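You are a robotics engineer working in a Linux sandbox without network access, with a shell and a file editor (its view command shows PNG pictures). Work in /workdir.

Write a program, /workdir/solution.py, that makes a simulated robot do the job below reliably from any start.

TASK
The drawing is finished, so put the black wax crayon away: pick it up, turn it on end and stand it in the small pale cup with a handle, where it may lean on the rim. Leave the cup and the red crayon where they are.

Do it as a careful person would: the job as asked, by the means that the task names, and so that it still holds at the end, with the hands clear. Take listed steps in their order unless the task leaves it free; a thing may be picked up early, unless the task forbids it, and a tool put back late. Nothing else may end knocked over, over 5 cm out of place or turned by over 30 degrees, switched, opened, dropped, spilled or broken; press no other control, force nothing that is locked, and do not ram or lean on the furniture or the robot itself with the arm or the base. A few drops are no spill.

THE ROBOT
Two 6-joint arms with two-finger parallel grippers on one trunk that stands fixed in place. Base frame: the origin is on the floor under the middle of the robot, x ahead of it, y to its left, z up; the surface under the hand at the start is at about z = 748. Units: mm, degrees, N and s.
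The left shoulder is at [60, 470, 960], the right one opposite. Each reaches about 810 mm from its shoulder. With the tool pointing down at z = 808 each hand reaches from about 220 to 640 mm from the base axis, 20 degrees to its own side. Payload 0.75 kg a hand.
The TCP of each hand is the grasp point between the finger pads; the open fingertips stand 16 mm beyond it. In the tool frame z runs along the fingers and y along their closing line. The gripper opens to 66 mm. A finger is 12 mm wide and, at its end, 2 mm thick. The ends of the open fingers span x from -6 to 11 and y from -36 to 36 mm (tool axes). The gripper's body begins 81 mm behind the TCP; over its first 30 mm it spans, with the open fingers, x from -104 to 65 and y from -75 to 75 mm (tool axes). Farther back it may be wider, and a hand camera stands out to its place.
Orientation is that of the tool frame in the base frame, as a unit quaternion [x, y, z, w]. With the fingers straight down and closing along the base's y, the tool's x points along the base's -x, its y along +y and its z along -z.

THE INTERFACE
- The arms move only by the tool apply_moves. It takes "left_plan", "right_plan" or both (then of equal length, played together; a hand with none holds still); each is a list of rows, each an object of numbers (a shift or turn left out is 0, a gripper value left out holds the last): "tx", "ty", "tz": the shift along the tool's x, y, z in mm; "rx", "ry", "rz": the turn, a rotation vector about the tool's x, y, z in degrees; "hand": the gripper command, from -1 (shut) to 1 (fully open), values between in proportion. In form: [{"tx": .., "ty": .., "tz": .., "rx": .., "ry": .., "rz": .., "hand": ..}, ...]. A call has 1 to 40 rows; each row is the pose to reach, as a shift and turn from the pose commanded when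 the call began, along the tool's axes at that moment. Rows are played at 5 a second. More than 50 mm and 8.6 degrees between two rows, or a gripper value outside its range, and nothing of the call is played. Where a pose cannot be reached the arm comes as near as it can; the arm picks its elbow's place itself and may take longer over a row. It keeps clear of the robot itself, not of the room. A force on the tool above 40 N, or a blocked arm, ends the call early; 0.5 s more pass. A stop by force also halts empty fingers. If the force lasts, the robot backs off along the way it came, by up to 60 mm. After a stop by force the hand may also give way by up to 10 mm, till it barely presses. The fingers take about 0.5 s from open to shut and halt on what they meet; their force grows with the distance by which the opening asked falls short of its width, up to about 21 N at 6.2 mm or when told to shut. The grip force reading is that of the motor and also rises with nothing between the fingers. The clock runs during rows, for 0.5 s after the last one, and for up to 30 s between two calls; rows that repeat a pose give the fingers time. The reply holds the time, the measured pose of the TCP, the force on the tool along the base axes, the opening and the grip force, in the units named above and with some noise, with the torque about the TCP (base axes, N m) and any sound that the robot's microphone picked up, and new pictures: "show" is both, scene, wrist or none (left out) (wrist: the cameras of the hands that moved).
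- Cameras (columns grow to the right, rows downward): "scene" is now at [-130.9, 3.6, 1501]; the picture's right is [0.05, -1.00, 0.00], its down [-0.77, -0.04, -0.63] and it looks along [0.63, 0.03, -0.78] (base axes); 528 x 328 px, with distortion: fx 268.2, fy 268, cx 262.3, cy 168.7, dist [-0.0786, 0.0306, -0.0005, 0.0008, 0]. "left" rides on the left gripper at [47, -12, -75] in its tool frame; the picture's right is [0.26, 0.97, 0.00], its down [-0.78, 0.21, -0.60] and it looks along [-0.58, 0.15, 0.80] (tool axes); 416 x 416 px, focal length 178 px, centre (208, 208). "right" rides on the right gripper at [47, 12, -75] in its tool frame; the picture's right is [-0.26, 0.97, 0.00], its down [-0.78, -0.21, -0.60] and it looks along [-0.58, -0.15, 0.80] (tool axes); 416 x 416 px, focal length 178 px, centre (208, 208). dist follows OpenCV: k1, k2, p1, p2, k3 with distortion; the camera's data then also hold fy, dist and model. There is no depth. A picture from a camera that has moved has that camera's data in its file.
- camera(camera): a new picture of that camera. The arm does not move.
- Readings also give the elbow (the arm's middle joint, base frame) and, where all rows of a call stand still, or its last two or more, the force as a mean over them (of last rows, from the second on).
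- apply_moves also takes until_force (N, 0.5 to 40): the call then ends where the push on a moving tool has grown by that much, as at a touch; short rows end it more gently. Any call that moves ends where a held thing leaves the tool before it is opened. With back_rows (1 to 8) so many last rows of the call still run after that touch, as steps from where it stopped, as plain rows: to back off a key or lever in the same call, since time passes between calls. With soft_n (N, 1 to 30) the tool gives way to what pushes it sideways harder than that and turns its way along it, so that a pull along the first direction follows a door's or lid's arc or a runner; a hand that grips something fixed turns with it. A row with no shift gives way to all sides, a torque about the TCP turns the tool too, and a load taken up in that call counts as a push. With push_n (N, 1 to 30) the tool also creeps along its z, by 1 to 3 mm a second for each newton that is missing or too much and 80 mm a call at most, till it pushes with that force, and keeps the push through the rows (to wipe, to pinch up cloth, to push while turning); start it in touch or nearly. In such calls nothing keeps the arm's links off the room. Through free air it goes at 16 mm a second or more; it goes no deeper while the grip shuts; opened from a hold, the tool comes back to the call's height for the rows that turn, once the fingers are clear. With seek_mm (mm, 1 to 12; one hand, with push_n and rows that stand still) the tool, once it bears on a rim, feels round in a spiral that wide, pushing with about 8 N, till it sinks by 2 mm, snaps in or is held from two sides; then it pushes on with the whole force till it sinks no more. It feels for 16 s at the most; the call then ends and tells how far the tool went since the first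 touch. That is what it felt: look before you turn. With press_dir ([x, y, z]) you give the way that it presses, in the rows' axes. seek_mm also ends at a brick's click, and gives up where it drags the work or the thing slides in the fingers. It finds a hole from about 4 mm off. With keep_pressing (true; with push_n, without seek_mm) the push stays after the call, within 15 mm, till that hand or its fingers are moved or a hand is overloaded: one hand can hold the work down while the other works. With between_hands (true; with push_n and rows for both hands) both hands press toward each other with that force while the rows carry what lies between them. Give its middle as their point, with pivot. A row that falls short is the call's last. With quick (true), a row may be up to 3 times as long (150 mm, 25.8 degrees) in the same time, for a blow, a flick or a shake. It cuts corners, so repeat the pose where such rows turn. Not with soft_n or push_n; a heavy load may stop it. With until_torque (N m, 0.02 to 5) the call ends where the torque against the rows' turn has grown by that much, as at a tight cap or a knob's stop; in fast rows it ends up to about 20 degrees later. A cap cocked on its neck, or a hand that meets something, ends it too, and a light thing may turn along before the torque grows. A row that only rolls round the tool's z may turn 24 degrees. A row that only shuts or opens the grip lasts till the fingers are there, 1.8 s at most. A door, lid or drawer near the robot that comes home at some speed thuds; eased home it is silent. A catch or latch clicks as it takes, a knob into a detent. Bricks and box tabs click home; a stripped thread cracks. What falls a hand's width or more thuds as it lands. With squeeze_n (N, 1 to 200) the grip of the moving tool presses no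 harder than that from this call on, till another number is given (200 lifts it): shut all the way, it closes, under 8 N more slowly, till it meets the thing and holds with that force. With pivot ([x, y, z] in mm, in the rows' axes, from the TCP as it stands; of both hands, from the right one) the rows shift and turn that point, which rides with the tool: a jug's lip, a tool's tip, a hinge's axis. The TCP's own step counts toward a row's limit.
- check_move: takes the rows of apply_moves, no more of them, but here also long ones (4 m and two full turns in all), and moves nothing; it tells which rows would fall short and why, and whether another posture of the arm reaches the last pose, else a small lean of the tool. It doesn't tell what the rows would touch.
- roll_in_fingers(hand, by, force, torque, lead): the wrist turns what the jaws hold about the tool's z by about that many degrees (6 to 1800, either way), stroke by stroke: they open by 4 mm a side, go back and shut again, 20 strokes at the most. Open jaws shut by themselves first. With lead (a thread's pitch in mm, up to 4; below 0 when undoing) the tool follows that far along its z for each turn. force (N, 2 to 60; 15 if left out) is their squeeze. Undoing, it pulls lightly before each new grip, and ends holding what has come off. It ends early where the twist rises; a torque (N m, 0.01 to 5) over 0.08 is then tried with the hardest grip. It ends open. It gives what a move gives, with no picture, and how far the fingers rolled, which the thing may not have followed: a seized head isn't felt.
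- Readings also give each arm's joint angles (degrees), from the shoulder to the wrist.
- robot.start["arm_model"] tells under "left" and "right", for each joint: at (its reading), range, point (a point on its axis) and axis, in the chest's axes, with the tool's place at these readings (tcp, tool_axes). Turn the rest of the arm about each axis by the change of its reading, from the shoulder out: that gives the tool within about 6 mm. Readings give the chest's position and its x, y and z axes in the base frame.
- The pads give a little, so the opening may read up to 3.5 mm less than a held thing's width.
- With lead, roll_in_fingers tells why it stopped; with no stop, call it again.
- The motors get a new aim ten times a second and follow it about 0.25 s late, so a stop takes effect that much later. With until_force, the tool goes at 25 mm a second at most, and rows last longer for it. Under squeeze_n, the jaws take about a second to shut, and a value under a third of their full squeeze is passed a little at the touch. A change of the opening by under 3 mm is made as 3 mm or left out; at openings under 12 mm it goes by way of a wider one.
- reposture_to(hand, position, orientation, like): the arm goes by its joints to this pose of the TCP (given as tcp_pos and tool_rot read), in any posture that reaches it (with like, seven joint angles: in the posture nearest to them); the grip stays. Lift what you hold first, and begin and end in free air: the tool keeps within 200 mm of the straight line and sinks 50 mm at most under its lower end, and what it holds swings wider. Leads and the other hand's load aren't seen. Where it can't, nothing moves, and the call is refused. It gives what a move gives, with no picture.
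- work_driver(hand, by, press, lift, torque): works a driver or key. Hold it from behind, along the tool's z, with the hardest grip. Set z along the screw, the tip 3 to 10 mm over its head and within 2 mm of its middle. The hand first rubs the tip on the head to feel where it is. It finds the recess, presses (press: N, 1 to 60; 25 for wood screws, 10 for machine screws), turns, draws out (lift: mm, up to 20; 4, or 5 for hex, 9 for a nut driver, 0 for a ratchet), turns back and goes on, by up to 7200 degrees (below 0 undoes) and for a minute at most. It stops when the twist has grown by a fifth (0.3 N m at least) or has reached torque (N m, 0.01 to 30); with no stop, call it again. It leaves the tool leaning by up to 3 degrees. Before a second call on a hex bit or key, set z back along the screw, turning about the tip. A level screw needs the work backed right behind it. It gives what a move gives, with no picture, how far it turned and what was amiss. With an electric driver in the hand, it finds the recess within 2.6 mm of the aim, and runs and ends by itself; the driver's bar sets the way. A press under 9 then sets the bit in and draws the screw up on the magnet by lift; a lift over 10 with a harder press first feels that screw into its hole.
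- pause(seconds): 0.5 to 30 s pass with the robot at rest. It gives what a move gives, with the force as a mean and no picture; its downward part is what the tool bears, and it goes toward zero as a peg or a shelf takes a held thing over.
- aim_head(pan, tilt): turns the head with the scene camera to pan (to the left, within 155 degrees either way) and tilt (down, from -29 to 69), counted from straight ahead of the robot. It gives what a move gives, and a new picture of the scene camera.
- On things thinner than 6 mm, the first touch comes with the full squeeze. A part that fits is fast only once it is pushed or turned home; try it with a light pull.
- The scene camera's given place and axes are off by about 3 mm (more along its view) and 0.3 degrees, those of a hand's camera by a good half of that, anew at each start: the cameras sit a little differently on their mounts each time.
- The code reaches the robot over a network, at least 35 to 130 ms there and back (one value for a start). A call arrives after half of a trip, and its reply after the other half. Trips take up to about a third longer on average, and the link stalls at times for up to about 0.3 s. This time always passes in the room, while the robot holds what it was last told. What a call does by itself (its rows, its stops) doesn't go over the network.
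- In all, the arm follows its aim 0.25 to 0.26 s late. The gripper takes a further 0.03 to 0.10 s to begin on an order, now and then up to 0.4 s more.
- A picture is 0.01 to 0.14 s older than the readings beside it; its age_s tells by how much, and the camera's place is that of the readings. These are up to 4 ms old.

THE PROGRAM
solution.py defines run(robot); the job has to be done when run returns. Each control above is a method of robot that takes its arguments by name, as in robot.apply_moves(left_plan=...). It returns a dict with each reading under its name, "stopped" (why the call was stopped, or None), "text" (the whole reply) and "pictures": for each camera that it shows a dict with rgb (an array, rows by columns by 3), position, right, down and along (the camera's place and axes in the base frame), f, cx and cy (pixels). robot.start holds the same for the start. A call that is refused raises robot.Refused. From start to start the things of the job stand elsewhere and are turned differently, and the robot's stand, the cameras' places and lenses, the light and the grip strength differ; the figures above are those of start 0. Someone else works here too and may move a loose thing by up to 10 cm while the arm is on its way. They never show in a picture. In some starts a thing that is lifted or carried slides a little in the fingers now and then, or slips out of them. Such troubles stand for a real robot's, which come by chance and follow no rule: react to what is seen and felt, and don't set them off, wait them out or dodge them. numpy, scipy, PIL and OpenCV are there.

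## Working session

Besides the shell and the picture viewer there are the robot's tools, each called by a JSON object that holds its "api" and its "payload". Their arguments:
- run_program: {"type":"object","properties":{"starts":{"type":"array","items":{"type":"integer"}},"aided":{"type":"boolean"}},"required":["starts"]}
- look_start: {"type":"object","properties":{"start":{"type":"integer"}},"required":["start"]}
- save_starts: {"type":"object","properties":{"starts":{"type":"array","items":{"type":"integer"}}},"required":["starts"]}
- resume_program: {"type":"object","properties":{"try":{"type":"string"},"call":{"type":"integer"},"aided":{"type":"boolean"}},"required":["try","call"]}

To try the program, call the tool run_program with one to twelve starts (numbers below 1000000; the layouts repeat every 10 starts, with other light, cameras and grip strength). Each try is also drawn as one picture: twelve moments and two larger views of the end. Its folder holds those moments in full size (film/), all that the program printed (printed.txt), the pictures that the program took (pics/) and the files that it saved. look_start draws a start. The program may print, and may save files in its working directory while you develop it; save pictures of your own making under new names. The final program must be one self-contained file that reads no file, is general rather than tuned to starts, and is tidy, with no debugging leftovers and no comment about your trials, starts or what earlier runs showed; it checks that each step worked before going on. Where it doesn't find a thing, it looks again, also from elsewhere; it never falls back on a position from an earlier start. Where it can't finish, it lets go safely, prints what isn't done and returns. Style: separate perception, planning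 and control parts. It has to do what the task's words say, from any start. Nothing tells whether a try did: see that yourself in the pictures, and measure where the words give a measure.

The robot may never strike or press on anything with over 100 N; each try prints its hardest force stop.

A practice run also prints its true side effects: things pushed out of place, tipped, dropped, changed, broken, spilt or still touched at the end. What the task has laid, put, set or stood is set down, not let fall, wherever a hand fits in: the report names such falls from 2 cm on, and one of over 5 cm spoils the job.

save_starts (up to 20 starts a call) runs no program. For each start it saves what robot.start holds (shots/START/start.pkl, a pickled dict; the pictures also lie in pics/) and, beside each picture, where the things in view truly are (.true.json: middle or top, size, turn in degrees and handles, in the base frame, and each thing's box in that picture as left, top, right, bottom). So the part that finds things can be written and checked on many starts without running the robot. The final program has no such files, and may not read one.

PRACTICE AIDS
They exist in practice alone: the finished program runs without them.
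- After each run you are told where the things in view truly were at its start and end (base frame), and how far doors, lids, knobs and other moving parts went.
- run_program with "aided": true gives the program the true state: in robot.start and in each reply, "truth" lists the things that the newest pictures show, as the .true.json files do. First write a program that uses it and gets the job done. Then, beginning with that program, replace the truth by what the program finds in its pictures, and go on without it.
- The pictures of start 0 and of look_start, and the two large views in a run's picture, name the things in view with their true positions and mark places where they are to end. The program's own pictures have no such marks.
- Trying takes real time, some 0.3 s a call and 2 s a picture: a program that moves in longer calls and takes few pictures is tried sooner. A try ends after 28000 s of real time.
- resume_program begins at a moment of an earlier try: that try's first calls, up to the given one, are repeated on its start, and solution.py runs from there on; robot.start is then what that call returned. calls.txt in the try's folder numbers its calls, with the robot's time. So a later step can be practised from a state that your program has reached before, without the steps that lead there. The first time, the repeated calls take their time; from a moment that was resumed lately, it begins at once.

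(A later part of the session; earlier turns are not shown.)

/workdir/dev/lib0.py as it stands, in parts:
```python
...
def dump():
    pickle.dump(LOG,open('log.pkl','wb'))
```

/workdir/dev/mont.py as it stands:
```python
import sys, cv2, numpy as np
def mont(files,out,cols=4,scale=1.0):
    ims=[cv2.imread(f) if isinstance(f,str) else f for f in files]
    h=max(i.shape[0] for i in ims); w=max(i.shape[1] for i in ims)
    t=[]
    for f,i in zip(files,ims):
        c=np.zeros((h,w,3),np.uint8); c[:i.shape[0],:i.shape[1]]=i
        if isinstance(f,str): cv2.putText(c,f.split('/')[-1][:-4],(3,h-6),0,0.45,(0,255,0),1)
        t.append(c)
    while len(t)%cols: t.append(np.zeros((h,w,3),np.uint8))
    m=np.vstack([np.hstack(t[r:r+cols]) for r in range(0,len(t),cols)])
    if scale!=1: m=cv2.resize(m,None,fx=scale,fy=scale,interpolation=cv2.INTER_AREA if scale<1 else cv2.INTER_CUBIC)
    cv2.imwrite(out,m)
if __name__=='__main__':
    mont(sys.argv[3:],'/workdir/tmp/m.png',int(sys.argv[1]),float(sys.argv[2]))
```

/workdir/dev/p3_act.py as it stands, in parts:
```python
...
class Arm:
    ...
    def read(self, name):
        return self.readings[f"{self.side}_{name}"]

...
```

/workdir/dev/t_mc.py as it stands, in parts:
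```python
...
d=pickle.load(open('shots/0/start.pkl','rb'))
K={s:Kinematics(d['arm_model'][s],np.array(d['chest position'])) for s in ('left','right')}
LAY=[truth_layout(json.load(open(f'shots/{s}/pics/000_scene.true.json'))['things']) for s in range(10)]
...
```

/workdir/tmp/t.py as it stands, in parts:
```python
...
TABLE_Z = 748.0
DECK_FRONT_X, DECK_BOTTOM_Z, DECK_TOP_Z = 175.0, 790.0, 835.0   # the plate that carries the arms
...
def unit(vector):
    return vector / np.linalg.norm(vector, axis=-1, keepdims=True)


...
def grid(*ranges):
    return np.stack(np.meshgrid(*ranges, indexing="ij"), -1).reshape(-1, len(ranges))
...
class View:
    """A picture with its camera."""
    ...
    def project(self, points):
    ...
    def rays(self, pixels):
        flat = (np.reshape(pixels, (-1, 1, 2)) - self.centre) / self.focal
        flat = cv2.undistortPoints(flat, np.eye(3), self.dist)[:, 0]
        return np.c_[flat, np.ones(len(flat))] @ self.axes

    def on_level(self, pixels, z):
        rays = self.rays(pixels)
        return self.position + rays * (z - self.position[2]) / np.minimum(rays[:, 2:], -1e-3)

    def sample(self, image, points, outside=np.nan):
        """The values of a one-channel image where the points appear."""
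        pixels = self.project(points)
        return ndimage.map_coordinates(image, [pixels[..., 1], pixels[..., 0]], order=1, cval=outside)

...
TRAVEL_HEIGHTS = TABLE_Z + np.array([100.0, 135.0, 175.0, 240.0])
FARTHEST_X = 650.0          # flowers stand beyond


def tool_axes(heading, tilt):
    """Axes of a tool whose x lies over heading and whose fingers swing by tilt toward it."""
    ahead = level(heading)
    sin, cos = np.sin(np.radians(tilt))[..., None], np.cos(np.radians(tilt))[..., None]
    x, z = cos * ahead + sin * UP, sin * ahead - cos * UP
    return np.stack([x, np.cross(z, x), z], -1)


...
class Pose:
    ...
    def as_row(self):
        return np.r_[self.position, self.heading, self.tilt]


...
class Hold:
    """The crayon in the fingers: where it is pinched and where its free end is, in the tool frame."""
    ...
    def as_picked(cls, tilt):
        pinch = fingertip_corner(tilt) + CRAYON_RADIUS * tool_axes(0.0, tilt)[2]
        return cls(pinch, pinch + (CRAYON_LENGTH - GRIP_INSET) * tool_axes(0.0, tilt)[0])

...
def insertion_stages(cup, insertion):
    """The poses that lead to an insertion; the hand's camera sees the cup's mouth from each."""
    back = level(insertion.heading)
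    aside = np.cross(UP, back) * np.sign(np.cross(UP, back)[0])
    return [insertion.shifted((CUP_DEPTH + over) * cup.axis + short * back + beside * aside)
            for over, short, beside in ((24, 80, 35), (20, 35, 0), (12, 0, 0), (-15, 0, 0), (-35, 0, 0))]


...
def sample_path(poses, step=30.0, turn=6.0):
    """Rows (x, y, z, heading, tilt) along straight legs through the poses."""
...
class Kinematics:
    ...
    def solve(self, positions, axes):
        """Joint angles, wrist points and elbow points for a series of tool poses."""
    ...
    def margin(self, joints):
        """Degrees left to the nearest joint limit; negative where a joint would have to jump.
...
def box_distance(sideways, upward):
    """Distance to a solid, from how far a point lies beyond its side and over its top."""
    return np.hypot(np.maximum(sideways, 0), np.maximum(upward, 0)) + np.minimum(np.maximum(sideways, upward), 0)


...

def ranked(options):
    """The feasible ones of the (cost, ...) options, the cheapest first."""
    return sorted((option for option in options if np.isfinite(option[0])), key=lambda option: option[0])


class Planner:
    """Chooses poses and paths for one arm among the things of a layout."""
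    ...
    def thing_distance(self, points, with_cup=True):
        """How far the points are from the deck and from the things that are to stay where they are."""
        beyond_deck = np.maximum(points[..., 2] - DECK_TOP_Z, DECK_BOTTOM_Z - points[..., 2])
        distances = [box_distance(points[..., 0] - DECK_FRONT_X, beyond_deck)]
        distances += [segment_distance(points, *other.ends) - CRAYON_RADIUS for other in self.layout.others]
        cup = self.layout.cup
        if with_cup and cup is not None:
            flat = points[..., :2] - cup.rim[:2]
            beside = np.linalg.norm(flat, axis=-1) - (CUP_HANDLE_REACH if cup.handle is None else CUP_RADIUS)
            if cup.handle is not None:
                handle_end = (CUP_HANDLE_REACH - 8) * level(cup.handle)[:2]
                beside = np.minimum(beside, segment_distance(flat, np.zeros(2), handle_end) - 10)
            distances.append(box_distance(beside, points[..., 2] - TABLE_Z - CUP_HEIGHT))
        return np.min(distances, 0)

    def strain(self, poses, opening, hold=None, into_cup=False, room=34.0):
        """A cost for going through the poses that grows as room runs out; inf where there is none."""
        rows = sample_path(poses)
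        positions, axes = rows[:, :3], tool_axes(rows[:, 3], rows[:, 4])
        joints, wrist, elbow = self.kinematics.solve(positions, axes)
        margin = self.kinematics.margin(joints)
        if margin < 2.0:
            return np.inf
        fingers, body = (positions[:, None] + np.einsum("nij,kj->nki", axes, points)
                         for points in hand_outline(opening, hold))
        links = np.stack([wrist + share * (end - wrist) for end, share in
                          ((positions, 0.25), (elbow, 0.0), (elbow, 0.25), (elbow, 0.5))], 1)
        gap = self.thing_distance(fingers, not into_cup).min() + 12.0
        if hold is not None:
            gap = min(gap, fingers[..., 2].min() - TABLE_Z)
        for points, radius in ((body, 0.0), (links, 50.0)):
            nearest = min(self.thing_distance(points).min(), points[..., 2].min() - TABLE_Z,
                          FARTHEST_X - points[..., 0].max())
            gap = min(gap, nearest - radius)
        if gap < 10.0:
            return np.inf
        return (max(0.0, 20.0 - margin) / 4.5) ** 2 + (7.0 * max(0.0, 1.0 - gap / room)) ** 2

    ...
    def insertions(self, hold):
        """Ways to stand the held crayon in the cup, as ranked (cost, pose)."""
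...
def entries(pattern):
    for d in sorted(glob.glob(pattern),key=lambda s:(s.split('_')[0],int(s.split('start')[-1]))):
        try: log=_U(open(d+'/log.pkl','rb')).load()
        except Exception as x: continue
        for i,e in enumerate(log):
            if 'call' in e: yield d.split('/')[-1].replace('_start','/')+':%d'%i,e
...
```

```bash
cd /workdir; grep -n -B22 -A12 "blocked" runs/013_start52/trace.txt | cut -c1-250
```

```text
61-    dbg {'find_cup': array([45., 22.]), 'handle': array([16.,  4.])}
62-58 check_move can_follow<travel<travel<fetch left None every row is in reach
63-59 apply_moves travel<travel<fetch left 79.7 15 [355.   42.8 850.8] F [-11.9  13.4   2.4] o 66.0
64-60 camera look<come_down<fetch left None cr [307.9  -4.9 753.5] -135 ([308.0, -5.0, 754.0], -45.0, 21) ([387.0, 352.0, 755.0], -103.0, None)
65-61 apply_moves reach<come_down<fetch left 81.1 3 [327.1  12.1 820.4] F [-10.5  14.3   2.4] o 40.0
66-62 camera look<come_down<fetch left None cr [305.1  -7.2 761. ] 44 ([308.0, -5.0, 754.0], -45.0, 21) ([387.0, 352.0, 755.0], -103.0, None)
67-63 apply_moves reach<come_down<fetch left 82.2 2 [328.5   9.9 798.4] F [ 0.4 -1.   5.1] o 40.0
68-64 camera look<come_down<fetch left None cr [306.2  -6.8 757. ] 43 ([308.0, -5.0, 754.0], -45.0, 21) ([387.0, 352.0, 755.0], -103.0, None)
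69-65 apply_moves reach<come_down<fetch left 83.4 2 [326.1  14.6 780.5] F [-0.6 -0.4  4.7] o 40.0
70-66 apply_moves touch_down<come_down<fetch left 84.5 3 [325.6  14.9 778.8] F [ 3.6 -3.3  5.2] o 40.0
71-67 apply_moves touch_down<come_down<fetch left 85.7 3 [325.   15.6 775.2] F [-1.   1.2  4.6] o 40.0
72-68 apply_moves touch_down<come_down<fetch left 86.9 3 [324.5  16.2 770.9] F [-5.3  6.8  5.4] o 40.0
73-69 apply_moves touch_down<come_down<fetch left 88.0 3 [324.7  16.2 768.7] F [-4.9  7.3  6.8] o 39.8
74-70 apply_moves touch_down<come_down<fetch left 89.2 3 [324.9  16.  768.6] F [-2.3  2.9  8.1] o 39.6
75-71 apply_moves touch_down<come_down<fetch left 90.4 3 [325.1  15.9 768.6] F [-5.4  7.6 10.1] o 39.3
76-72 apply_moves touch_down<come_down<fetch left 91.3 2 [325.1  15.9 768.5] F [-6.2 10.4  9.7] o 39.2
77-73 apply_moves grip<pick_up<pick_up<fetch left 92.9 4 [325.4  15.1 768.6] F [-8.2 11.5  7.8] o 9.5
78-74 apply_moves pick_up<pick_up<fetch left 94.5 5 [346.8  42.1 847.8] F [-0.1 -0.3 -8.6] o 9.5
79-75 camera look<pick_up<pick_up<fetch left None ([327.0, 24.0, 832.0], -46.0, 16) ([387.0, 352.0, 755.0], -103.0, None)
80-    dbg {'length': np.float64(69.5)}
81-76 check_move can_follow<travel<travel<deliver<deliver left None every row is in reach
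82-77 apply_moves travel<travel<deliver<deliver left 99.1 17 [406.5 212.5 880.9] F [ 12.  -10.3  -2.8] o 9.3
83:78 apply_moves travel<travel<deliver<deliver left 103.2 17 [462.6 378.8 900.1] F [14.   1.6 -0.5] o 9.3 the left wrist leant on something, up to 21 N stops so far: 1 stopped in row 17 (left hand): the arm was blocked (hand on something outside); t
84-79 check_move can_follow<travel<travel<park left None every row is in reach
85-80 apply_moves travel<travel<park left 108.8 24 [315.9 429.7 998. ] F [ 0.3 -1.2 -8.5] o 9.3 stops so far: 1
86-81 aim_head survey None 109.8 ([300.0, 433.0, 975.0], -80.0, 37) ([387.0, 352.0, 755.0], -103.0, None)
87-    dbg {'find_cup': array([45., 22.]), 'handle': array([16.,  4.])}
88-82 check_move can_follow<travel<travel<deliver<deliver left None every row is in reach
89-83 apply_moves travel<travel<deliver<deliver left 114.3 13 [394.1 405.4 950.8] F [-11.5  -3.   -3. ] o 9.3 stops so far: 1
90-84 apply_moves travel<travel<deliver<deliver left 117.3 12 [461.1 384.4 907.9] F [-23.9  -1.6   0.5] o 9.3 the left wrist leant on something, up to 10 N stops so far: 1
91-85 camera look<steer_into_cup<steer_into_cup<deliver<deliver left None ([452.0, 380.0, 872.0], 156.0, 80) ([387.0, 352.0, 755.0], -103.0, None)
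92-    dbg {'length': np.float64(68.0), 'track': array([80., 57., 47.])}
93-86 apply_moves reach<steer_into_cup<steer_into_cup<deliver<deliver left 120.5 3 [414.2 376.3 895.6] F [17.2  2.6 -4.7] o 9.3 the left wrist leant on something, up to 13 N stops so far: 1
94-87 apply_moves reach<steer_into_cup<steer_into_cup<deliver<deliver left 121.5 2 [413.8 376.5 904.2] F [11.9  1.7 -6.4] o 9.3 stops so far: 1
95-88 camera look<steer_into_cup<steer_into_cup<deliver<deliver left None cup [396.5 349.1 816. ] ([403.0, 373.0, 869.0], 155.0, 80) ([387.0, 352.0, 755.0], -103.0, None)
```

View /workdir/runs/013_start52/film.png

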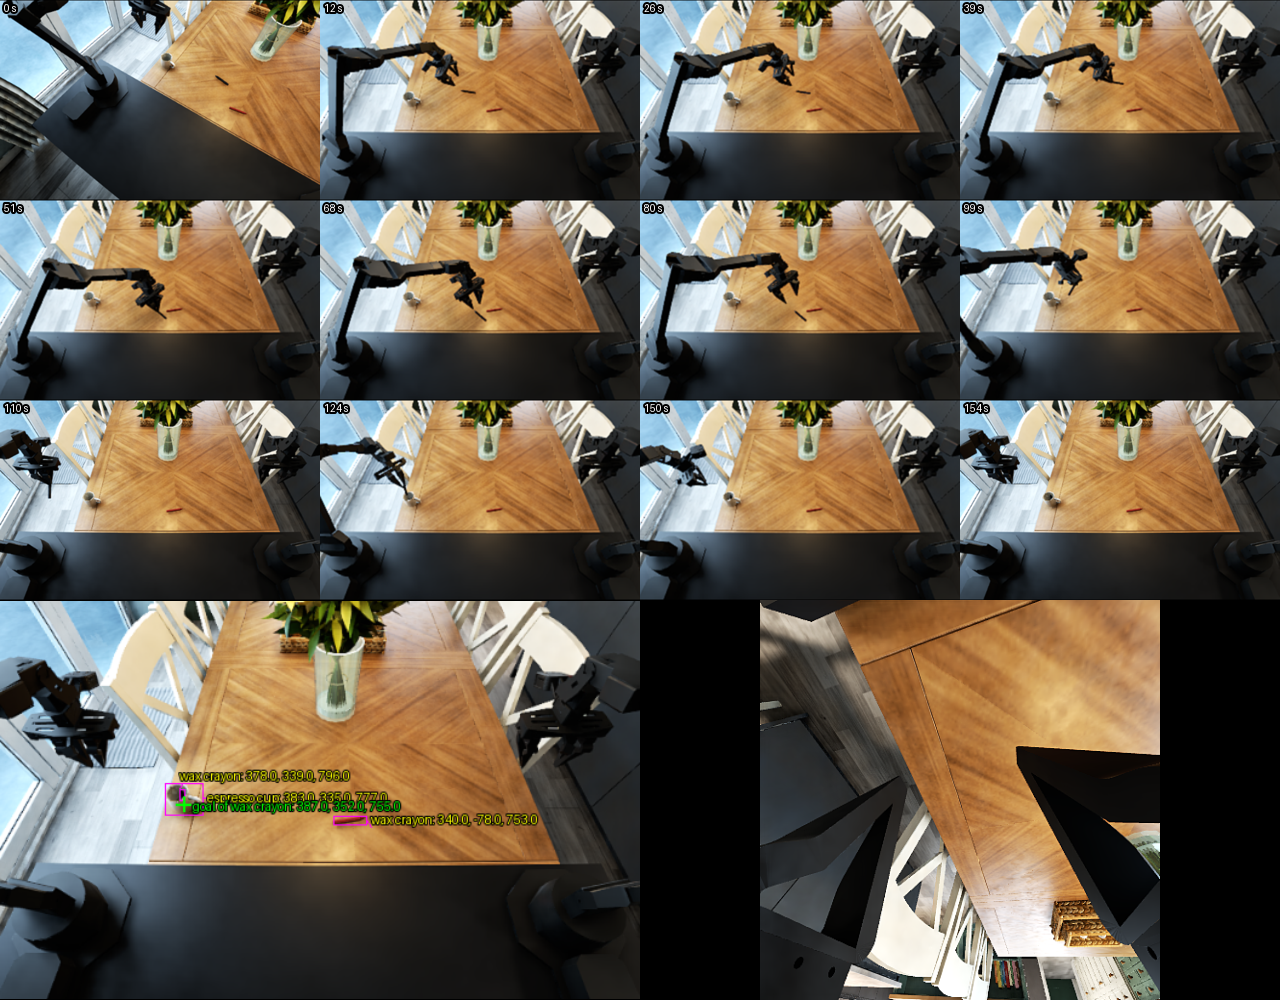

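```bash
cd /workdir; grep -l "leant" runs/*/trace.txt; grep -h "leant" runs/*/trace.txt | cut -c1-220; cat > dev/t_w.py <<'E'
for n,e in entries(sys.argv[1]):
    if e['call']=='apply_moves' and 'leant' in e['rep']['text']:
        s=e['side']; r=e['rep']; P=np.array(r[s+'_tcp_pos']); R=Rotation.from_quat(r[s+'_tool_rot']).as_matrix()
        print(n,P,'wrist',P-185*R[:,2],'elbow',r[s+'_elbow'],R.round(2).tolist()); print(r['text'][:1500])
E
cat dev/p0_head.py dev/p1_see.py dev/p2_plan.py dev/t_log.py dev/t_w.py > tmp/t.py; python3 tmp/t.py 'runs/013_start52' | head -70; python3 - <<'E'
import json,glob,collections
for s in range(10):
    for f in glob.glob(f'/workdir/shots/{s}/pics/*.true.json'):
        print(s,f.split('_')[-1][:5],[(t['name'],t.get('centre')) for t in json.load(open(f))['things'] if 'crayon' not in t['name'] and 'cup' not in t['name']])
E
```

```text
runs/012_start32/trace.txt
runs/013_start52/trace.txt
33 apply_moves travel<deliver left 50.8 23 [463.4 393.3 902.8] F [-19.7  -3.1   1.3] o 9.5 the left wrist leant on something, up to 6 N
35 apply_moves reach<steer_into_cup<deliver left 54.8 4 [409.4 378.6 897.6] F [15.7  3.  -4.5] o 9.5 the left wrist leant on something, up to 16 N
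78 apply_moves travel<travel<deliver<deliver left 103.2 17 [462.6 378.8 900.1] F [14.   1.6 -0.5] o 9.3 the left wrist leant on something, up to 21 N stops so far: 1 stopped in row 17 (left hand): the arm was blocked (ha
84 apply_moves travel<travel<deliver<deliver left 117.3 12 [461.1 384.4 907.9] F [-23.9  -1.6   0.5] o 9.3 the left wrist leant on something, up to 10 N stops so far: 1
86 apply_moves reach<steer_into_cup<steer_into_cup<deliver<deliver left 120.5 3 [414.2 376.3 895.6] F [17.2  2.6 -4.7] o 9.3 the left wrist leant on something, up to 13 N stops so far: 1
013/52:78 [462.6 378.8 900.1] wrist [ 549.3  490.8 1019.1] elbow [288.0, 484.1, 1162.9] [[0.39, 0.79, -0.47], [0.51, -0.61, -0.61], [-0.77, -0.0, -0.64]]
time_s: 103.2
left_tcp_pos: [462.6, 378.8, 900.1]
left_tool_rot: [0.813, 0.402, -0.38, 0.185]
left_wrist_force: [14.0, 1.6, -0.5]
left_wrist_torque: [-0.02, 0.37, -0.29]
left_opening: 9.3
left_grasp_force: 32.9
left_joint angles: [-3.5, 37.2, 0.0, 79.5, 35.7, 99.2, -136.7]
left_elbow: [288.0, 484.1, 1162.9]
right_tcp_pos: [320.1, -431.7, 1001.3]
right_tool_rot: [-0.001, 1.0, -0.003, 0.0]
right_wrist_force: [1.5, 0.1, 0.6]
right_wrist_torque: [-0.01, 0.01, 0.0]
right_opening: 66.0
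right_grasp_force: 0.1
right_joint angles: [8.6, -16.9, 0.0, 119.1, -0.3, 77.9, 8.6]
right_elbow: [30.0, -475.2, 1263.9]
left joints allow a turn about the tool's z of: [30.0, -310.0]
the left wrist leant on something, up to 21 N
chest position: [-0.0, 0.0, 959.9]
chest axes: [[1.0, 0.0, 0.0], [0.0, 1.0, 0.0], [0.0, 0.0, 1.0]]
head pan, tilt: [0.1, 55.0]
stops so far: 1
stopped in row 17 (left hand): the arm was blocked (hand on something outside); the commanded pose is now the measured one
013/52:84 [461.1 384.4 907.9] wrist [ 550.9  495.9 1025. ] elbow [288.0, 485.8, 1164.0] [[0.41, 0.77, -0.49], [0.49, -0.63, -0.6], [-0.77, 0.01, -0.63]]
time_s: 117.3
left_tcp_pos: [461.1, 384.4, 907.9]
left_tool_rot: [0.817, 0.385, -0.385, 0.187]
left_wrist_force: [-23.9, -1.6, 0.5]
left_wrist_torque: [0.01, -0.24, 0.25]
left_opening: 9.3
left_grasp_force: 32.7
left_joint angles: [-4.0, 37.1, 0.0, 78.4, 35.3, 101.7, -138.1]
left_elbow: [288.0, 485.8, 1164.0]
right_tcp_pos: [320.2, -431.4, 1001.4]
right_tool_rot: [-0.001, 1.0, -0.003, 0.001]
right_wrist_force: [0.7, -0.5, 0.2]
right_wrist_torque: [0.0, 0.01, 0.0]
right_opening: 66.0
right_grasp_force: 0.0
right_joint angles: [8.6, -16.9, 0.0, 119.1, -0.3, 77.9, 8.6]
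right_elbow: [30.0, -475.2, 1263.9]
left joints allow a turn about the tool's z of: [30.0, -310.0]
the left wrist leant on something, up to 10 N
chest position: [-0.3, 0.0, 959.9]
chest axes: [[1.0, 0.0, 0.0003], [0.0, 1.0, 0.0], [-0.0003, 0.0, 1.0]]
head pan, tilt: [0.1, 55.0]
stops so far: 1
013/52:86 [414.2 376.3 895.6] wrist [ 507.5  487.9 1009.9] elbow [266.0, 482.1, 1185.9] [[0.39, 0.77, -0.5], [0.48, -0.64, -0.6], [-0.79, -0.01, -0.62]]
time_s: 120.5
left_tcp_pos: [414.2, 376.3, 895.6]
left_tool_rot: [0.813, 0.385, -0.397, 0.183]
left_wrist_force: [17.2, 2.6, -4.7]
left_wrist_torque: [-0.2, 0.35, -0.09]
left_opening: 9.3
left_grasp_force: 32.7
left_joint angles: [-3.4, 31.2, 0.0, 92.6, 35.1, 95.9, -141.9]
left_elbow: [266.0, 482.1, 1185.9]
right_tcp_pos: [320.2, -431.4, 1001.4]
right_tool_rot: [-0.001, 1.0, -0.003, 0.001]
right_wrist_force: [0.0, -0.5, -0.2]
right_wrist_torque: [-0.02, 0.02, 0.01]
right_opening: 66.0
right_grasp_force: 0.1
right_joint angles: [8.6, -16.9, 0.0, 119.1, -0.3, 77.9, 8.6]
right_elbow: [30.0, -475.2, 1263.9]
left joints allow a turn about the tool's z of: [30.0, -310.0]
the left wrist leant on something, up to 13 N
chest position: [-0.0, 0.0, 959.9]
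0 scene []
0 right []
0 left. []
1 scene []
1 right []
1 left. []
2 scene []
2 right []
2 left. []
3 scene [('cut glass vase', [770.0, -55.0, 866.0])]
3 right [('cut glass vase', [770.0, -55.0, 866.0])]
3 left. [('cut glass vase', [770.0, -55.0, 866.0])]
4 scene []
4 right []
4 left. []
5 scene [('cut glass vase', [770.0, -55.0, 866.0])]
5 right [('cut glass vase', [770.0, -55.0, 866.0])]
5 left. [('cut glass vase', [770.0, -55.0, 866.0])]
6 scene []
6 right []
6 left. []
7 scene []
7 right []
7 left. []
8 scene []
8 right []
8 left. []
9 scene []
9 right []
9 left. []
```

```bash
cd /workdir; cat > dev/e5.py <<'E'
import pickle, numpy as np, cv2
from scipy.spatial.transform import Rotation
def run(robot):
    out=[]
    def keep(p): out.append({k:(np.array(v) if k=='rgb' else v) for k,v in p.items()})
    for pan,tilt in ((35,35),(-35,35),(0,45)):
        keep(robot.aim_head(pan=pan,tilt=tilt)['pictures']['scene'])
    for side,s in (('left',1),('right',-1)):
        for pos,look in (((330,300,1120),(1,0.5,-0.6)),((330,560,1120),(1,-0.1,-0.6)),((450,200,1100),(0.5,1,-0.6))):
            z=np.array(look,float)*(1,s,1); z/=np.linalg.norm(z); z=z+np.array([0,0,-0.9]); z/=np.linalg.norm(z)
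            h=np.array([z[0],z[1],0]); h/=np.linalg.norm(h)
            y=np.cross(h,[0,0,1.0])*-1; x=np.cross(y,z)
            R=np.c_[x,y,z]
            try:
                robot.reposture_to(hand=side,position=[pos[0],pos[1]*s,pos[2]],orientation=Rotation.from_matrix(R).as_quat().tolist())
                keep(robot.camera(camera=side)['pictures'][side])
            except robot.Refused as e: print(side,pos,e)
        robot.reposture_to(hand=side,position=[300,300*s,1050],orientation=[0,1,0,0])
    pickle.dump(out,open('views.pkl','wb'))
E
cp dev/e5.py solution.py
```

```text
(no output)
```

{"api": "run_program", "payload": {"starts": [2], "aided": true}}

```text
start 2: the program ran to its end; ended at 22 s after 17 calls; force stops 0; side effects: none; picture: runs/014_start2/film.png
truly, at the start (base frame, mm): wax crayon middle [457.0, 59.0, 753.0], turned -11.0 degrees; espresso cup top [387.0, 352.0, 755.0], turned -103.0 degrees; espresso cup middle [383.0, 335.0, 777.0], turned -103.0 degrees
truly, at the end (base frame, mm): wax crayon middle [457.0, 59.0, 753.0], turned -11.0 degrees; espresso cup top [387.0, 352.0, 755.0], turned -103.0 degrees; espresso cup middle [383.0, 335.0, 777.0], turned -103.0 degrees; wax crayon middle [340.0, -78.0, 753.0], turned -170.0 degrees
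```

```bash
cd /workdir; cat dev/mont.py; python3 - <<'E'
import pickle,cv2,numpy as np,sys
sys.path.insert(0,'dev')
V=pickle.load(open('runs/014_start2/views.pkl','rb'))
ims=[]
for i,p in enumerate(V):
    im=p['rgb'][:,:,::-1].copy(); im=cv2.copyMakeBorder(im,0,416-im.shape[0],0,528-im.shape[1],0); cv2.putText(im,str(i),(5,20),0,0.7,(0,255,255),2); ims.append(im); print(i,np.round(p['position']),np.round(p['along'],2))
from mont import mont
mont(ims,'tmp/m.png',3,1)
E
```

```text
import sys, cv2, numpy as np
def mont(files,out,cols=4,scale=1.0):
    ims=[cv2.imread(f) if isinstance(f,str) else f for f in files]
    h=max(i.shape[0] for i in ims); w=max(i.shape[1] for i in ims)
    t=[]
    for f,i in zip(files,ims):
        c=np.zeros((h,w,3),np.uint8); c[:i.shape[0],:i.shape[1]]=i
        if isinstance(f,str): cv2.putText(c,f.split('/')[-1][:-4],(3,h-6),0,0.45,(0,255,0),1)
        t.append(c)
    while len(t)%cols: t.append(np.zeros((h,w,3),np.uint8))
    m=np.vstack([np.hstack(t[r:r+cols]) for r in range(0,len(t),cols)])
    if scale!=1: m=cv2.resize(m,None,fx=scale,fy=scale,interpolation=cv2.INTER_AREA if scale<1 else cv2.INTER_CUBIC)
    cv2.imwrite(out,m)
if __name__=='__main__':
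    mont(sys.argv[3:],'/workdir/tmp/m.png',int(sys.argv[1]),float(sys.argv[2]))
0 [-135.   50. 1524.] [ 0.67  0.47 -0.57]
1 [-135.  -50. 1524.] [ 0.67 -0.47 -0.57]
2 [-126.    0. 1509.] [ 0.71  0.   -0.71]
3 [ 266.  249. 1150.] [ 0.74  0.56 -0.37]
4 [ 252.  556. 1156.] [ 0.91  0.06 -0.41]
5 [ 426.  122. 1131.] [ 0.27  0.89 -0.36]
6 [ 265. -249. 1146.] [ 0.75 -0.55 -0.37]
7 [ 252. -556. 1156.] [ 0.91 -0.06 -0.41]
8 [ 426. -121. 1131.] [ 0.27 -0.89 -0.36]
```

View /workdir/tmp/m.png

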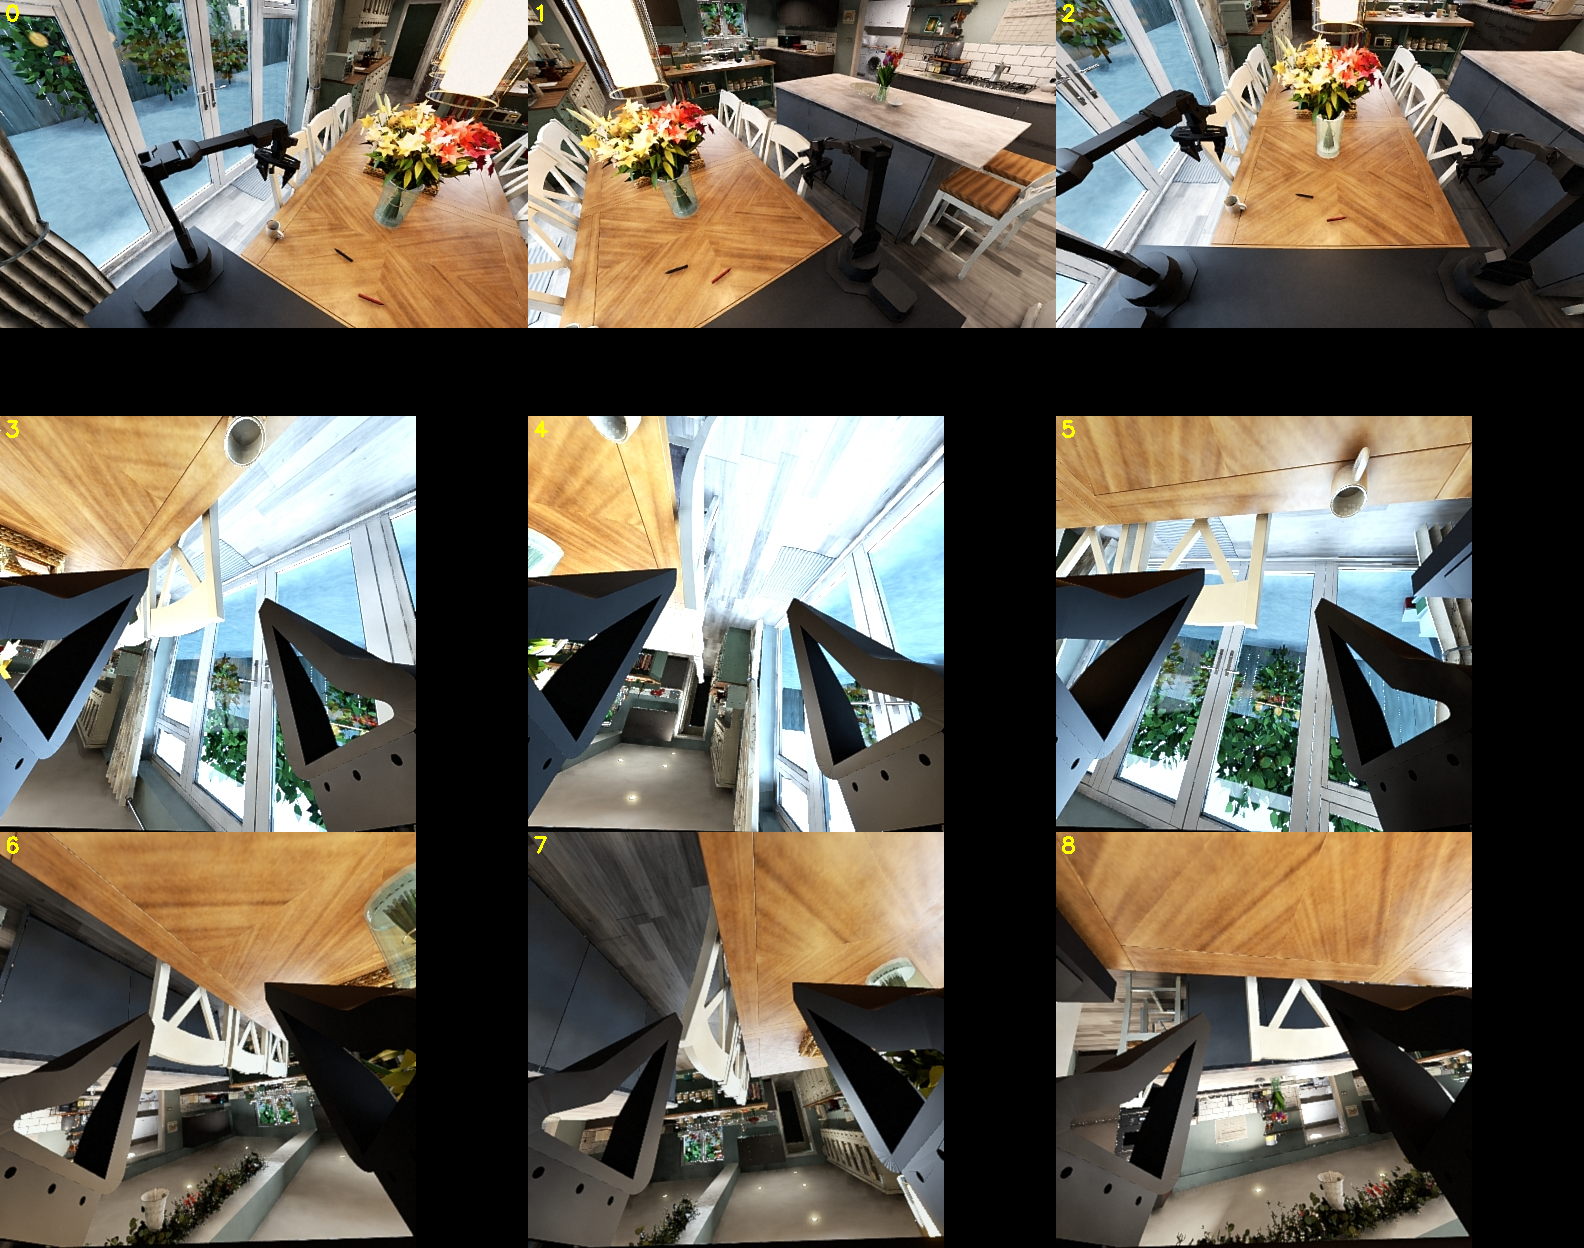

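```bash
cd /workdir; cat > tmp/x.py <<'E'
V=[View(p) for p in pickle.load(open('runs/014_start2/views.pkl','rb'))]
def tri(obs):
    A=np.zeros((3,3)); b=np.zeros(3)
    for i,p in obs:
        r=unit(V[i].rays(np.array([p],float))[0]); M=np.eye(3)-np.outer(r,r); A+=M; b+=M@V[i].position
    X=np.linalg.solve(A,b); return X,[np.round(V[i].project(X)-p) for i,p in obs]
print('left top',tri([(3,(221,204)),(5,(200,211))]))
print('right top',tri([(6,(151,228)),(7,(154,217)),(8,(196,228))]))
for i,p in ((3,(217,90)),(5,(213,100)),(5,(415,80)),(5,(5,110)),(6,(160,130)),(8,(60,138)),(8,(410,150)),(2,(157,245)),(2,(413,245)),(2,(205,100)),(2,(345,100))): print(i,p,V[i].on_level(np.array([p],float),748.))
for n,e in entries('runs/01[23]_*'):
    if e['call'] in('start','aim_head','camera'):
        for t in e['rep'].get('truth') or []:
            if 'crayon' not in t['name'] and 'cup' not in t['name']: S.add((int(n.split('/')[1].split(':')[0])%10,t['name'],tuple(t['centre']),tuple(t['size']),t['yaw']))
for x in sorted(S): print(x)
ims=[]
for i in (0,1,2): ims.append(cv2.resize((V[i].rgb[:,:,::-1]*255).astype(np.uint8),None,fx=1.9,fy=1.9,interpolation=cv2.INTER_CUBIC))
mont(ims,'tmp/m.png',2,1)
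E
(cat dev/p0_head.py dev/p1_see.py dev/p2_plan.py dev/t_log.py; echo "S=set()"; cat tmp/x.py) > tmp/t.py; python3 tmp/t.py
```

```text
left top (array([562.8, 511. , 981.6]), [array([-0.,  0.]), array([ 0., -0.])])
right top (array([ 555.9, -675.6,  996.8]), [array([-1.,  1.]), array([  1., -12.]), array([3., 6.])])
3 (217, 90) [[496.5 410.3 748. ]]
5 (213, 100) [[531.7 400.  748. ]]
5 (415, 80) [[151.8 419.9 748. ]]
5 (5, 110) [[1146.5  334.6  748. ]]
6 (160, 130) [[ 505.5 -559.2  748. ]]
8 (60, 138) [[ 185.7 -560.5  748. ]]
8 (410, 150) [[1432.4 -482.1  748. ]]
2 (157, 245) [[227.5 393.3 748. ]]
2 (413, 245) [[ 225.2 -569.8  748. ]]
2 (205, 100) [[1348.6  422.8  748. ]]
2 (345, 100) [[1354.6 -617.6  748. ]]
(0, 'cut glass vase', (770.0, -5.0, 866.0), (140.0, 133.0, 235.0), 90.0)
(0, 'mixed bouquet', (771.0, 10.0, 1038.0), (460.0, 411.0, 557.0), 90.0)
(1, 'cut glass vase', (820.0, -105.0, 866.0), (140.0, 133.0, 235.0), 90.0)
(2, 'cut glass vase', (770.0, -55.0, 866.0), (140.0, 133.0, 235.0), 90.0)
(2, 'far garden-side chair', (760.0, 238.0, 502.0), (410.0, 578.0, 1004.0), 0.0)
(2, 'mixed bouquet', (771.0, -40.0, 1038.0), (460.0, 411.0, 557.0), 90.0)
(3, 'cut glass vase', (770.0, -55.0, 866.0), (140.0, 133.0, 235.0), 90.0)
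(3, 'mixed bouquet', (771.0, -40.0, 1038.0), (460.0, 411.0, 557.0), 90.0)
(4, 'cut glass vase', (770.0, -55.0, 866.0), (140.0, 133.0, 235.0), 90.0)
(4, 'mixed bouquet', (771.0, -40.0, 1038.0), (460.0, 411.0, 557.0), 90.0)
(5, 'cut glass vase', (770.0, -55.0, 866.0), (140.0, 133.0, 235.0), 90.0)
(6, 'cut glass vase', (820.0, -55.0, 866.0), (140.0, 133.0, 235.0), 90.0)
(7, 'cut glass vase', (770.0, -5.0, 866.0), (140.0, 133.0, 235.0), 90.0)
(7, 'far island-side chair', (745.0, -368.0, 502.0), (410.0, 578.0, 1004.0), 180.0)
(7, 'mixed bouquet', (771.0, 10.0, 1038.0), (460.0, 411.0, 557.0), 90.0)
(8, 'cut glass vase', (770.0, -5.0, 866.0), (140.0, 133.0, 235.0), 90.0)
```

```bash
cd /workdir; cat > tmp/x.py <<'E'
def table_edges(view):
    ys = np.arange(-900.0, 901.0, 10.0)
    points = grid(ys, np.arange(240.0, 601.0, 20.0), [TABLE_Z])[:, [1, 0, 2]]
    wood = (view.sample(view.warmth, points, 0.0) > 0.15).reshape(len(ys), -1).mean(1)
    gain = np.cumsum(wood - 0.4)
    left = int(np.argmax(gain - np.minimum.accumulate(gain)))
    return ys[np.argmin(gain[:left + 1])], ys[left], wood
import collections
R=collections.defaultdict(list); ims=[]
for n,e in entries('runs/01[0-3]_*'):
    if e['call']=='aim_head':
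        v=View(e['rep']['pictures']['scene']); a,b,w=table_edges(v); R[int(n.split('/')[1].split(':')[0])%10].append((int(a),int(b)))
for k in sorted(R): print(k,sorted(collections.Counter(R[k]).items()))
E
(cat dev/p0_head.py dev/p1_see.py dev/p2_plan.py dev/t_log.py; cat tmp/x.py) > tmp/t.py; python3 tmp/t.py; cat dev/t_mc.py
```

```text
0 [((-690, 300), 2), ((-690, 310), 13), ((-550, 430), 2), ((-540, 440), 3)]
1 [((-760, 320), 2), ((-760, 340), 2), ((-740, 290), 1), ((-650, 280), 2), ((-650, 290), 1), ((-650, 300), 1), ((-640, 350), 3)]
2 [((-730, 400), 1), ((-610, 390), 2), ((-600, 390), 3), ((-590, 360), 5), ((-590, 400), 1)]
3 [((-710, 300), 1), ((-590, 290), 1), ((-590, 320), 11), ((-590, 330), 5), ((-590, 390), 3), ((-590, 400), 4)]
4 [((-720, 270), 3), ((-720, 390), 5), ((-720, 400), 4), ((-600, 390), 3), ((-590, 400), 2)]
5 [((-720, 270), 1), ((-720, 280), 9), ((-590, 400), 4), ((-580, 400), 2)]
6 [((-740, 400), 5), ((-600, 340), 3), ((-590, 390), 2), ((-580, 310), 1), ((-580, 320), 14)]
7 [((-700, 440), 3), ((-560, 440), 4), ((-540, 360), 4), ((-540, 430), 2)]
8 [((-700, 320), 1), ((-700, 330), 1), ((-700, 440), 2), ((-550, 430), 5), ((-540, 420), 2)]
9 [((-760, 340), 1), ((-750, 330), 2), ((-750, 340), 3), ((-750, 350), 3), ((-640, 270), 2), ((-640, 330), 5)]
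import pickle,json,time,sys,collections
np.set_printoptions(precision=0,suppress=True,linewidth=200)
def truth_layout(things):
    cr=[t for t in things if t['name']=='wax crayon']
    top=[t for t in things if t['name']=='espresso cup' and 'top' in t][0]
    cs=[Crayon(np.array(t['centre']),t['yaw']-90.) for t in cr]
    return Layout(Cup(np.array([*top['top'][:2],806.]),UP,top['yaw']),cs[0],cs[1:])
d=pickle.load(open('shots/0/start.pkl','rb'))
K={s:Kinematics(d['arm_model'][s],np.array(d['chest position'])) for s in ('left','right')}
LAY=[truth_layout(json.load(open(f'shots/{s}/pics/000_scene.true.json'))['things']) for s in range(10)]
park=lambda k:Pose(np.array([320,k.shoulder[1]*0.92,1000.]),180.,0.)
def solve(lay,verbose=False):
    opts=[]; anyg=False
    for side,k in K.items():
        P=Planner(k,lay); g=P.grasps(lay.crayon)
        if not g: continue
        anyg=True
        hold=Hold.as_picked(g[0][1].tilt); ins=P.insertions(hold)
        if ins: opts.append((g[0][0]+ins[0][0],side,g[0],ins[0],P,hold))
    if not opts:
        if anyg: return 'relay',0
        for side,k in K.items():
            if Planner(k,lay).rakes(lay.crayon): return 'rake',0
        return 'none',0
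    c,side,g,ins,P,hold=min(opts,key=lambda o:o[0])
    r1=P.route(park(K[side]),look_pose(g[1]),66); r2=P.route(look_pose(g[1]),insertion_stages(lay.cup,ins[1])[0],11,hold); r3=P.route(retreat_pose(ins[1]),park(K[side]),22)
    if verbose: print(side,"q",K[side].solve(g[1].position[None],g[1].axes[None])[0][0][1:3],K[side].solve(ins[1].position[None],ins[1].axes[None])[0][0][1:3],round(g[0],1),g[1].as_row(),round(ins[0],1),ins[1].as_row(),[None if r is None else (len(sample_path(r)),int(max(p.position[2] for p in r[1:-1]))) for r in (r1,r2,r3)])
    if None in (r1,r2,r3): return 'noroute%d'%[r1,r2,r3].index(None),c
    return 'ok' if c<12 else 'tight',c
t0=time.time()
for s in range(10): solve(LAY[s],True)
print(time.time()-t0)
rng=np.random.default_rng(0); C=collections.Counter()
for i in range(int(sys.argv[1])):
    L=LAY[i%10]; sh=rng.uniform(60,100)*level(rng.uniform(0,360))
    if i%30<20: L=replace(L,crayon=Crayon(L.crayon.centre+sh,L.crayon.heading+rng.uniform(-45,45))); w='crayon'
    else: L=replace(L,cup=Cup(L.cup.rim+sh,UP,L.cup.handle+rng.uniform(-45,45))); w='cup'
    P=Planner(K['left'],L); gap=P.thing_distance(np.linspace(*L.crayon.ends,9)).min()
    if gap<10 or L.cup.rim[0]<210: continue
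    r,c=solve(L); C[w,r]+=1
    if r not in('ok','tight','rake'): print(i%10,w,r,L.crayon.centre,round(L.crayon.heading),L.cup.rim,round(gap))
print(sorted(C.items()))
```

```bash
cd /workdir/dev; cp p2_plan.py p2_plan_v013.py; cp p3_act.py p3_act_v013.py; python3 - <<'E'
s=open('p2_plan.py').read()
s=s.replace('''FARTHEST_X = 650.0          # flowers stand beyond
''','''CHAIRS_X, CHAIRS_Y = 540.0, 280.0               # chair backs may stand beyond both, on either side
FLOWERS_X, FLOWERS_Z = (680.0, 565.0), (930.0, 1130.0)      # the front of the vase, and of the blooms over it
''')
s=s.replace('''def ranked(options):''','''def furniture_distance(points):
    """How far the points are from the robot's deck, the chairs and the flowers."""
    x, y, z = np.moveaxis(points, -1, 0)
    return np.min([box_distance(x - DECK_FRONT_X, np.maximum(z - DECK_TOP_Z, DECK_BOTTOM_Z - z)),
                   box_distance(CHAIRS_X - x, CHAIRS_Y - np.abs(y)),
                   np.interp(z, FLOWERS_Z, FLOWERS_X) - x], 0)


def ranked(options):''')
s=s.replace('''        """How far the points are from the deck and from the things that are to stay where they are."""
        beyond_deck = np.maximum(points[..., 2] - DECK_TOP_Z, DECK_BOTTOM_Z - points[..., 2])
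        distances = [box_distance(points[..., 0] - DECK_FRONT_X, beyond_deck)]
''','''        """How far the points are from the furniture and from the things that are to stay where they are."""
        distances = [furniture_distance(points)]
''')
s=s.replace('''            nearest = min(self.thing_distance(points).min(), points[..., 2].min() - TABLE_Z,
                          FARTHEST_X - points[..., 0].max())
            gap = min(gap, nearest - radius)
''','''            gap = min(gap, self.thing_distance(points).min() - radius, points[..., 2].min() - TABLE_Z - radius)
''')
open('p2_plan.py','w').write(s)
E
cd ..; cat > tmp/x.py <<'E'
for s in (2,):
  for side in K:
    P=Planner(K[side],LAY[s])
    for c,p in P.insertions(Hold.as_picked(28.))[:14]:
        rows=sample_path([*insertion_stages(LAY[s].cup,p),p]); j,w,el=K[side].solve(rows[:,:3],tool_axes(rows[:,3],rows[:,4]))
        print(s,side,round(c,1),p.as_row(),'wrist',w[0],j[0],j[-1],round(K[side].margin(j)))
E
(cat dev/p0_head.py dev/p1_see.py dev/p2_plan.py; sed '/^t0=time/,$d' dev/t_mc.py; cat tmp/x.py) > tmp/t.py; python3 tmp/t.py; cat dev/p0_head.py dev/p1_see.py dev/p2_plan.py dev/t_mc.py > tmp/t2.py; python3 tmp/t2.py 0; python3 -c "
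import pickle;d=pickle.load(open('shots/0/start.pkl','rb'));print(d['arm_model']['left']['range'])"
```

```text
2 left 0.0 [387. 346. 827.  90. -50.] wrist [ 421.  579. 1029.] [ 17.  18. 113. -49.  75. 132.] [  5.  23. 126. -63.  59. 143.] 32
2 left 0.0 [388. 346. 827. 100. -50.] wrist [ 381.  582. 1029.] [ 19.  13. 121. -54.  69. 131.] [  5.  21. 131. -72.  53. 144.] 31
2 left 0.0 [389. 347. 827. 110. -50.] wrist [ 341.  577. 1029.] [ 21.   7. 130. -60.  62. 130.] [  4.  18. 137. -84.  48. 146.] 29
2 left 0.0 [390. 347. 827. 120. -50.] wrist [ 303.  566. 1029.] [ 22.   1. 138. -67.  56. 129.] [  2.  16. 142. -97.  43. 150.] 25
2 left 0.0 [392. 354. 827. 200. -50.] wrist [ 186.  241. 1029.] [ -61.    1.  138.   67.   56. -129.] [ -42.   16.  142.   97.   43. -150.] 25
2 left 0.0 [392. 355. 827. 210. -50.] wrist [ 208.  208. 1029.] [ -61.    7.  130.   60.   62. -130.] [ -44.   18.  137.   84.   48. -146.] 29
2 left 0.0 [391. 348. 827. 130. -50.] wrist [ 267.  548. 1029.] [ 21.  -5. 146. -74.  49. 128.] [  -1.   14.  146. -114.   39.  156.] 19
2 left 0.0 [393. 353. 827. 190. -50.] wrist [ 170.  277. 1029.] [ -60.   -5.  146.   74.   49. -128.] [ -38.   14.  146.  114.   39. -156.] 19
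2 left 0.5 [391. 356. 827. 220. -50.] wrist [ 236.  179. 1029.] [ -59.   13.  121.   54.   69. -131.] [ -45.   21.  131.   72.   53. -144.] 31
2 left 1.0 [387. 345. 826.  90. -45.] wrist [ 421.  566. 1042.] [ 15.  16. 113. -46.  72. 128.] [  3.  21. 126. -60.  55. 138.] 37
2 left 1.0 [388. 345. 826. 100. -45.] wrist [ 384.  569. 1042.] [ 17.  11. 121. -50.  66. 126.] [  3.  18. 131. -68.  49. 138.] 37
2 left 1.0 [390. 345. 826. 110. -45.] wrist [ 346.  565. 1042.] [ 18.   6. 129. -55.  59. 124.] [  2.  16. 136. -79.  43. 139.] 36
2 left 1.0 [391. 346. 826. 120. -45.] wrist [ 310.  555. 1042.] [ 19.  -0. 137. -61.  52. 122.] [ -0.  14. 140. -91.  37. 142.] 31
2 left 1.0 [392. 346. 826. 130. -45.] wrist [ 276.  538. 1042.] [ 18.  -6. 144. -67.  45. 119.] [  -4.   12.  144. -107.   32.  147.] 25
right q [53. 65.] [54. 66.] 1.9 [327. -33. 765. 167.  22.] 0.8 [ 416.  121.  825. -101.  -56.] [(16, 855), (22, 899), (21, 964)]
right q [45. 83.] [42. 92.] 1.0 [ 396. -121.  765.  137.   22.] 0.0 [245.  50. 825. -60. -56.] [(16, 883), (32, 899), (24, 1000)]
left q [49. 73.] [ 27. 125.] 1.4 [ 462.   85.  765. -101.   22.] 0.0 [387. 347. 825.  90. -56.] [(19, 855), (32, 899), (19, 1000)]
right q [45. 83.] [47. 81.] 2.2 [ 332.  -91.  765. -201.   22.] 0.0 [ 463.  -11.  825. -171.  -56.] [(14, 855), (15, 899), (16, 1000)]
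right q [42. 90.] [ 32. 107.] 0.0 [ 357. -236.  764. -159.   28.] 0.0 [276.  16. 827. -84. -50.] [(14, 923), (19, 901), (19, 1000)]
left q [37. 96.] [ 39. 114.] 10.2 [283. 112. 764. 124.   8.] 0.0 [376.  86. 821.  90. -70.] [(13, 859), (16, 895), (21, 1000)]
right q [42. 88.] [51. 73.] 1.0 [292. -62. 765. 150.  22.] 0.0 [ 408.   86.  825. -152.  -56.] [(14, 855), (18, 899), (19, 1000)]
right q [49. 73.] [46. 83.] 1.3 [ 406. -192.  765.  214.   22.] 0.0 [285. 115. 825. -81. -56.] [(11, 899), (18, 899), (24, 964)]
left q [38. 95.] [ 32. 122.] 6.8 [358.  68. 765. -37.  15.] 0.0 [355. 205. 823.  79. -63.] [(38, 858), (34, 897), (21, 1000)]
right q [ 35. 103.] [50. 75.] 1.8 [299. -40. 765.  76.  22.] 0.2 [ 332.  120.  825. -145.  -56.] [(19, 855), (28, 899), (20, 1000)]
11.903102159500122
[]
[[-175.0, 175.0], [-104.0, 70.0], [0.0, 0.0], [2.0, 178.0], [-175.0, 175.0], [-105.0, 126.0], [-175.0, 175.0]]
```

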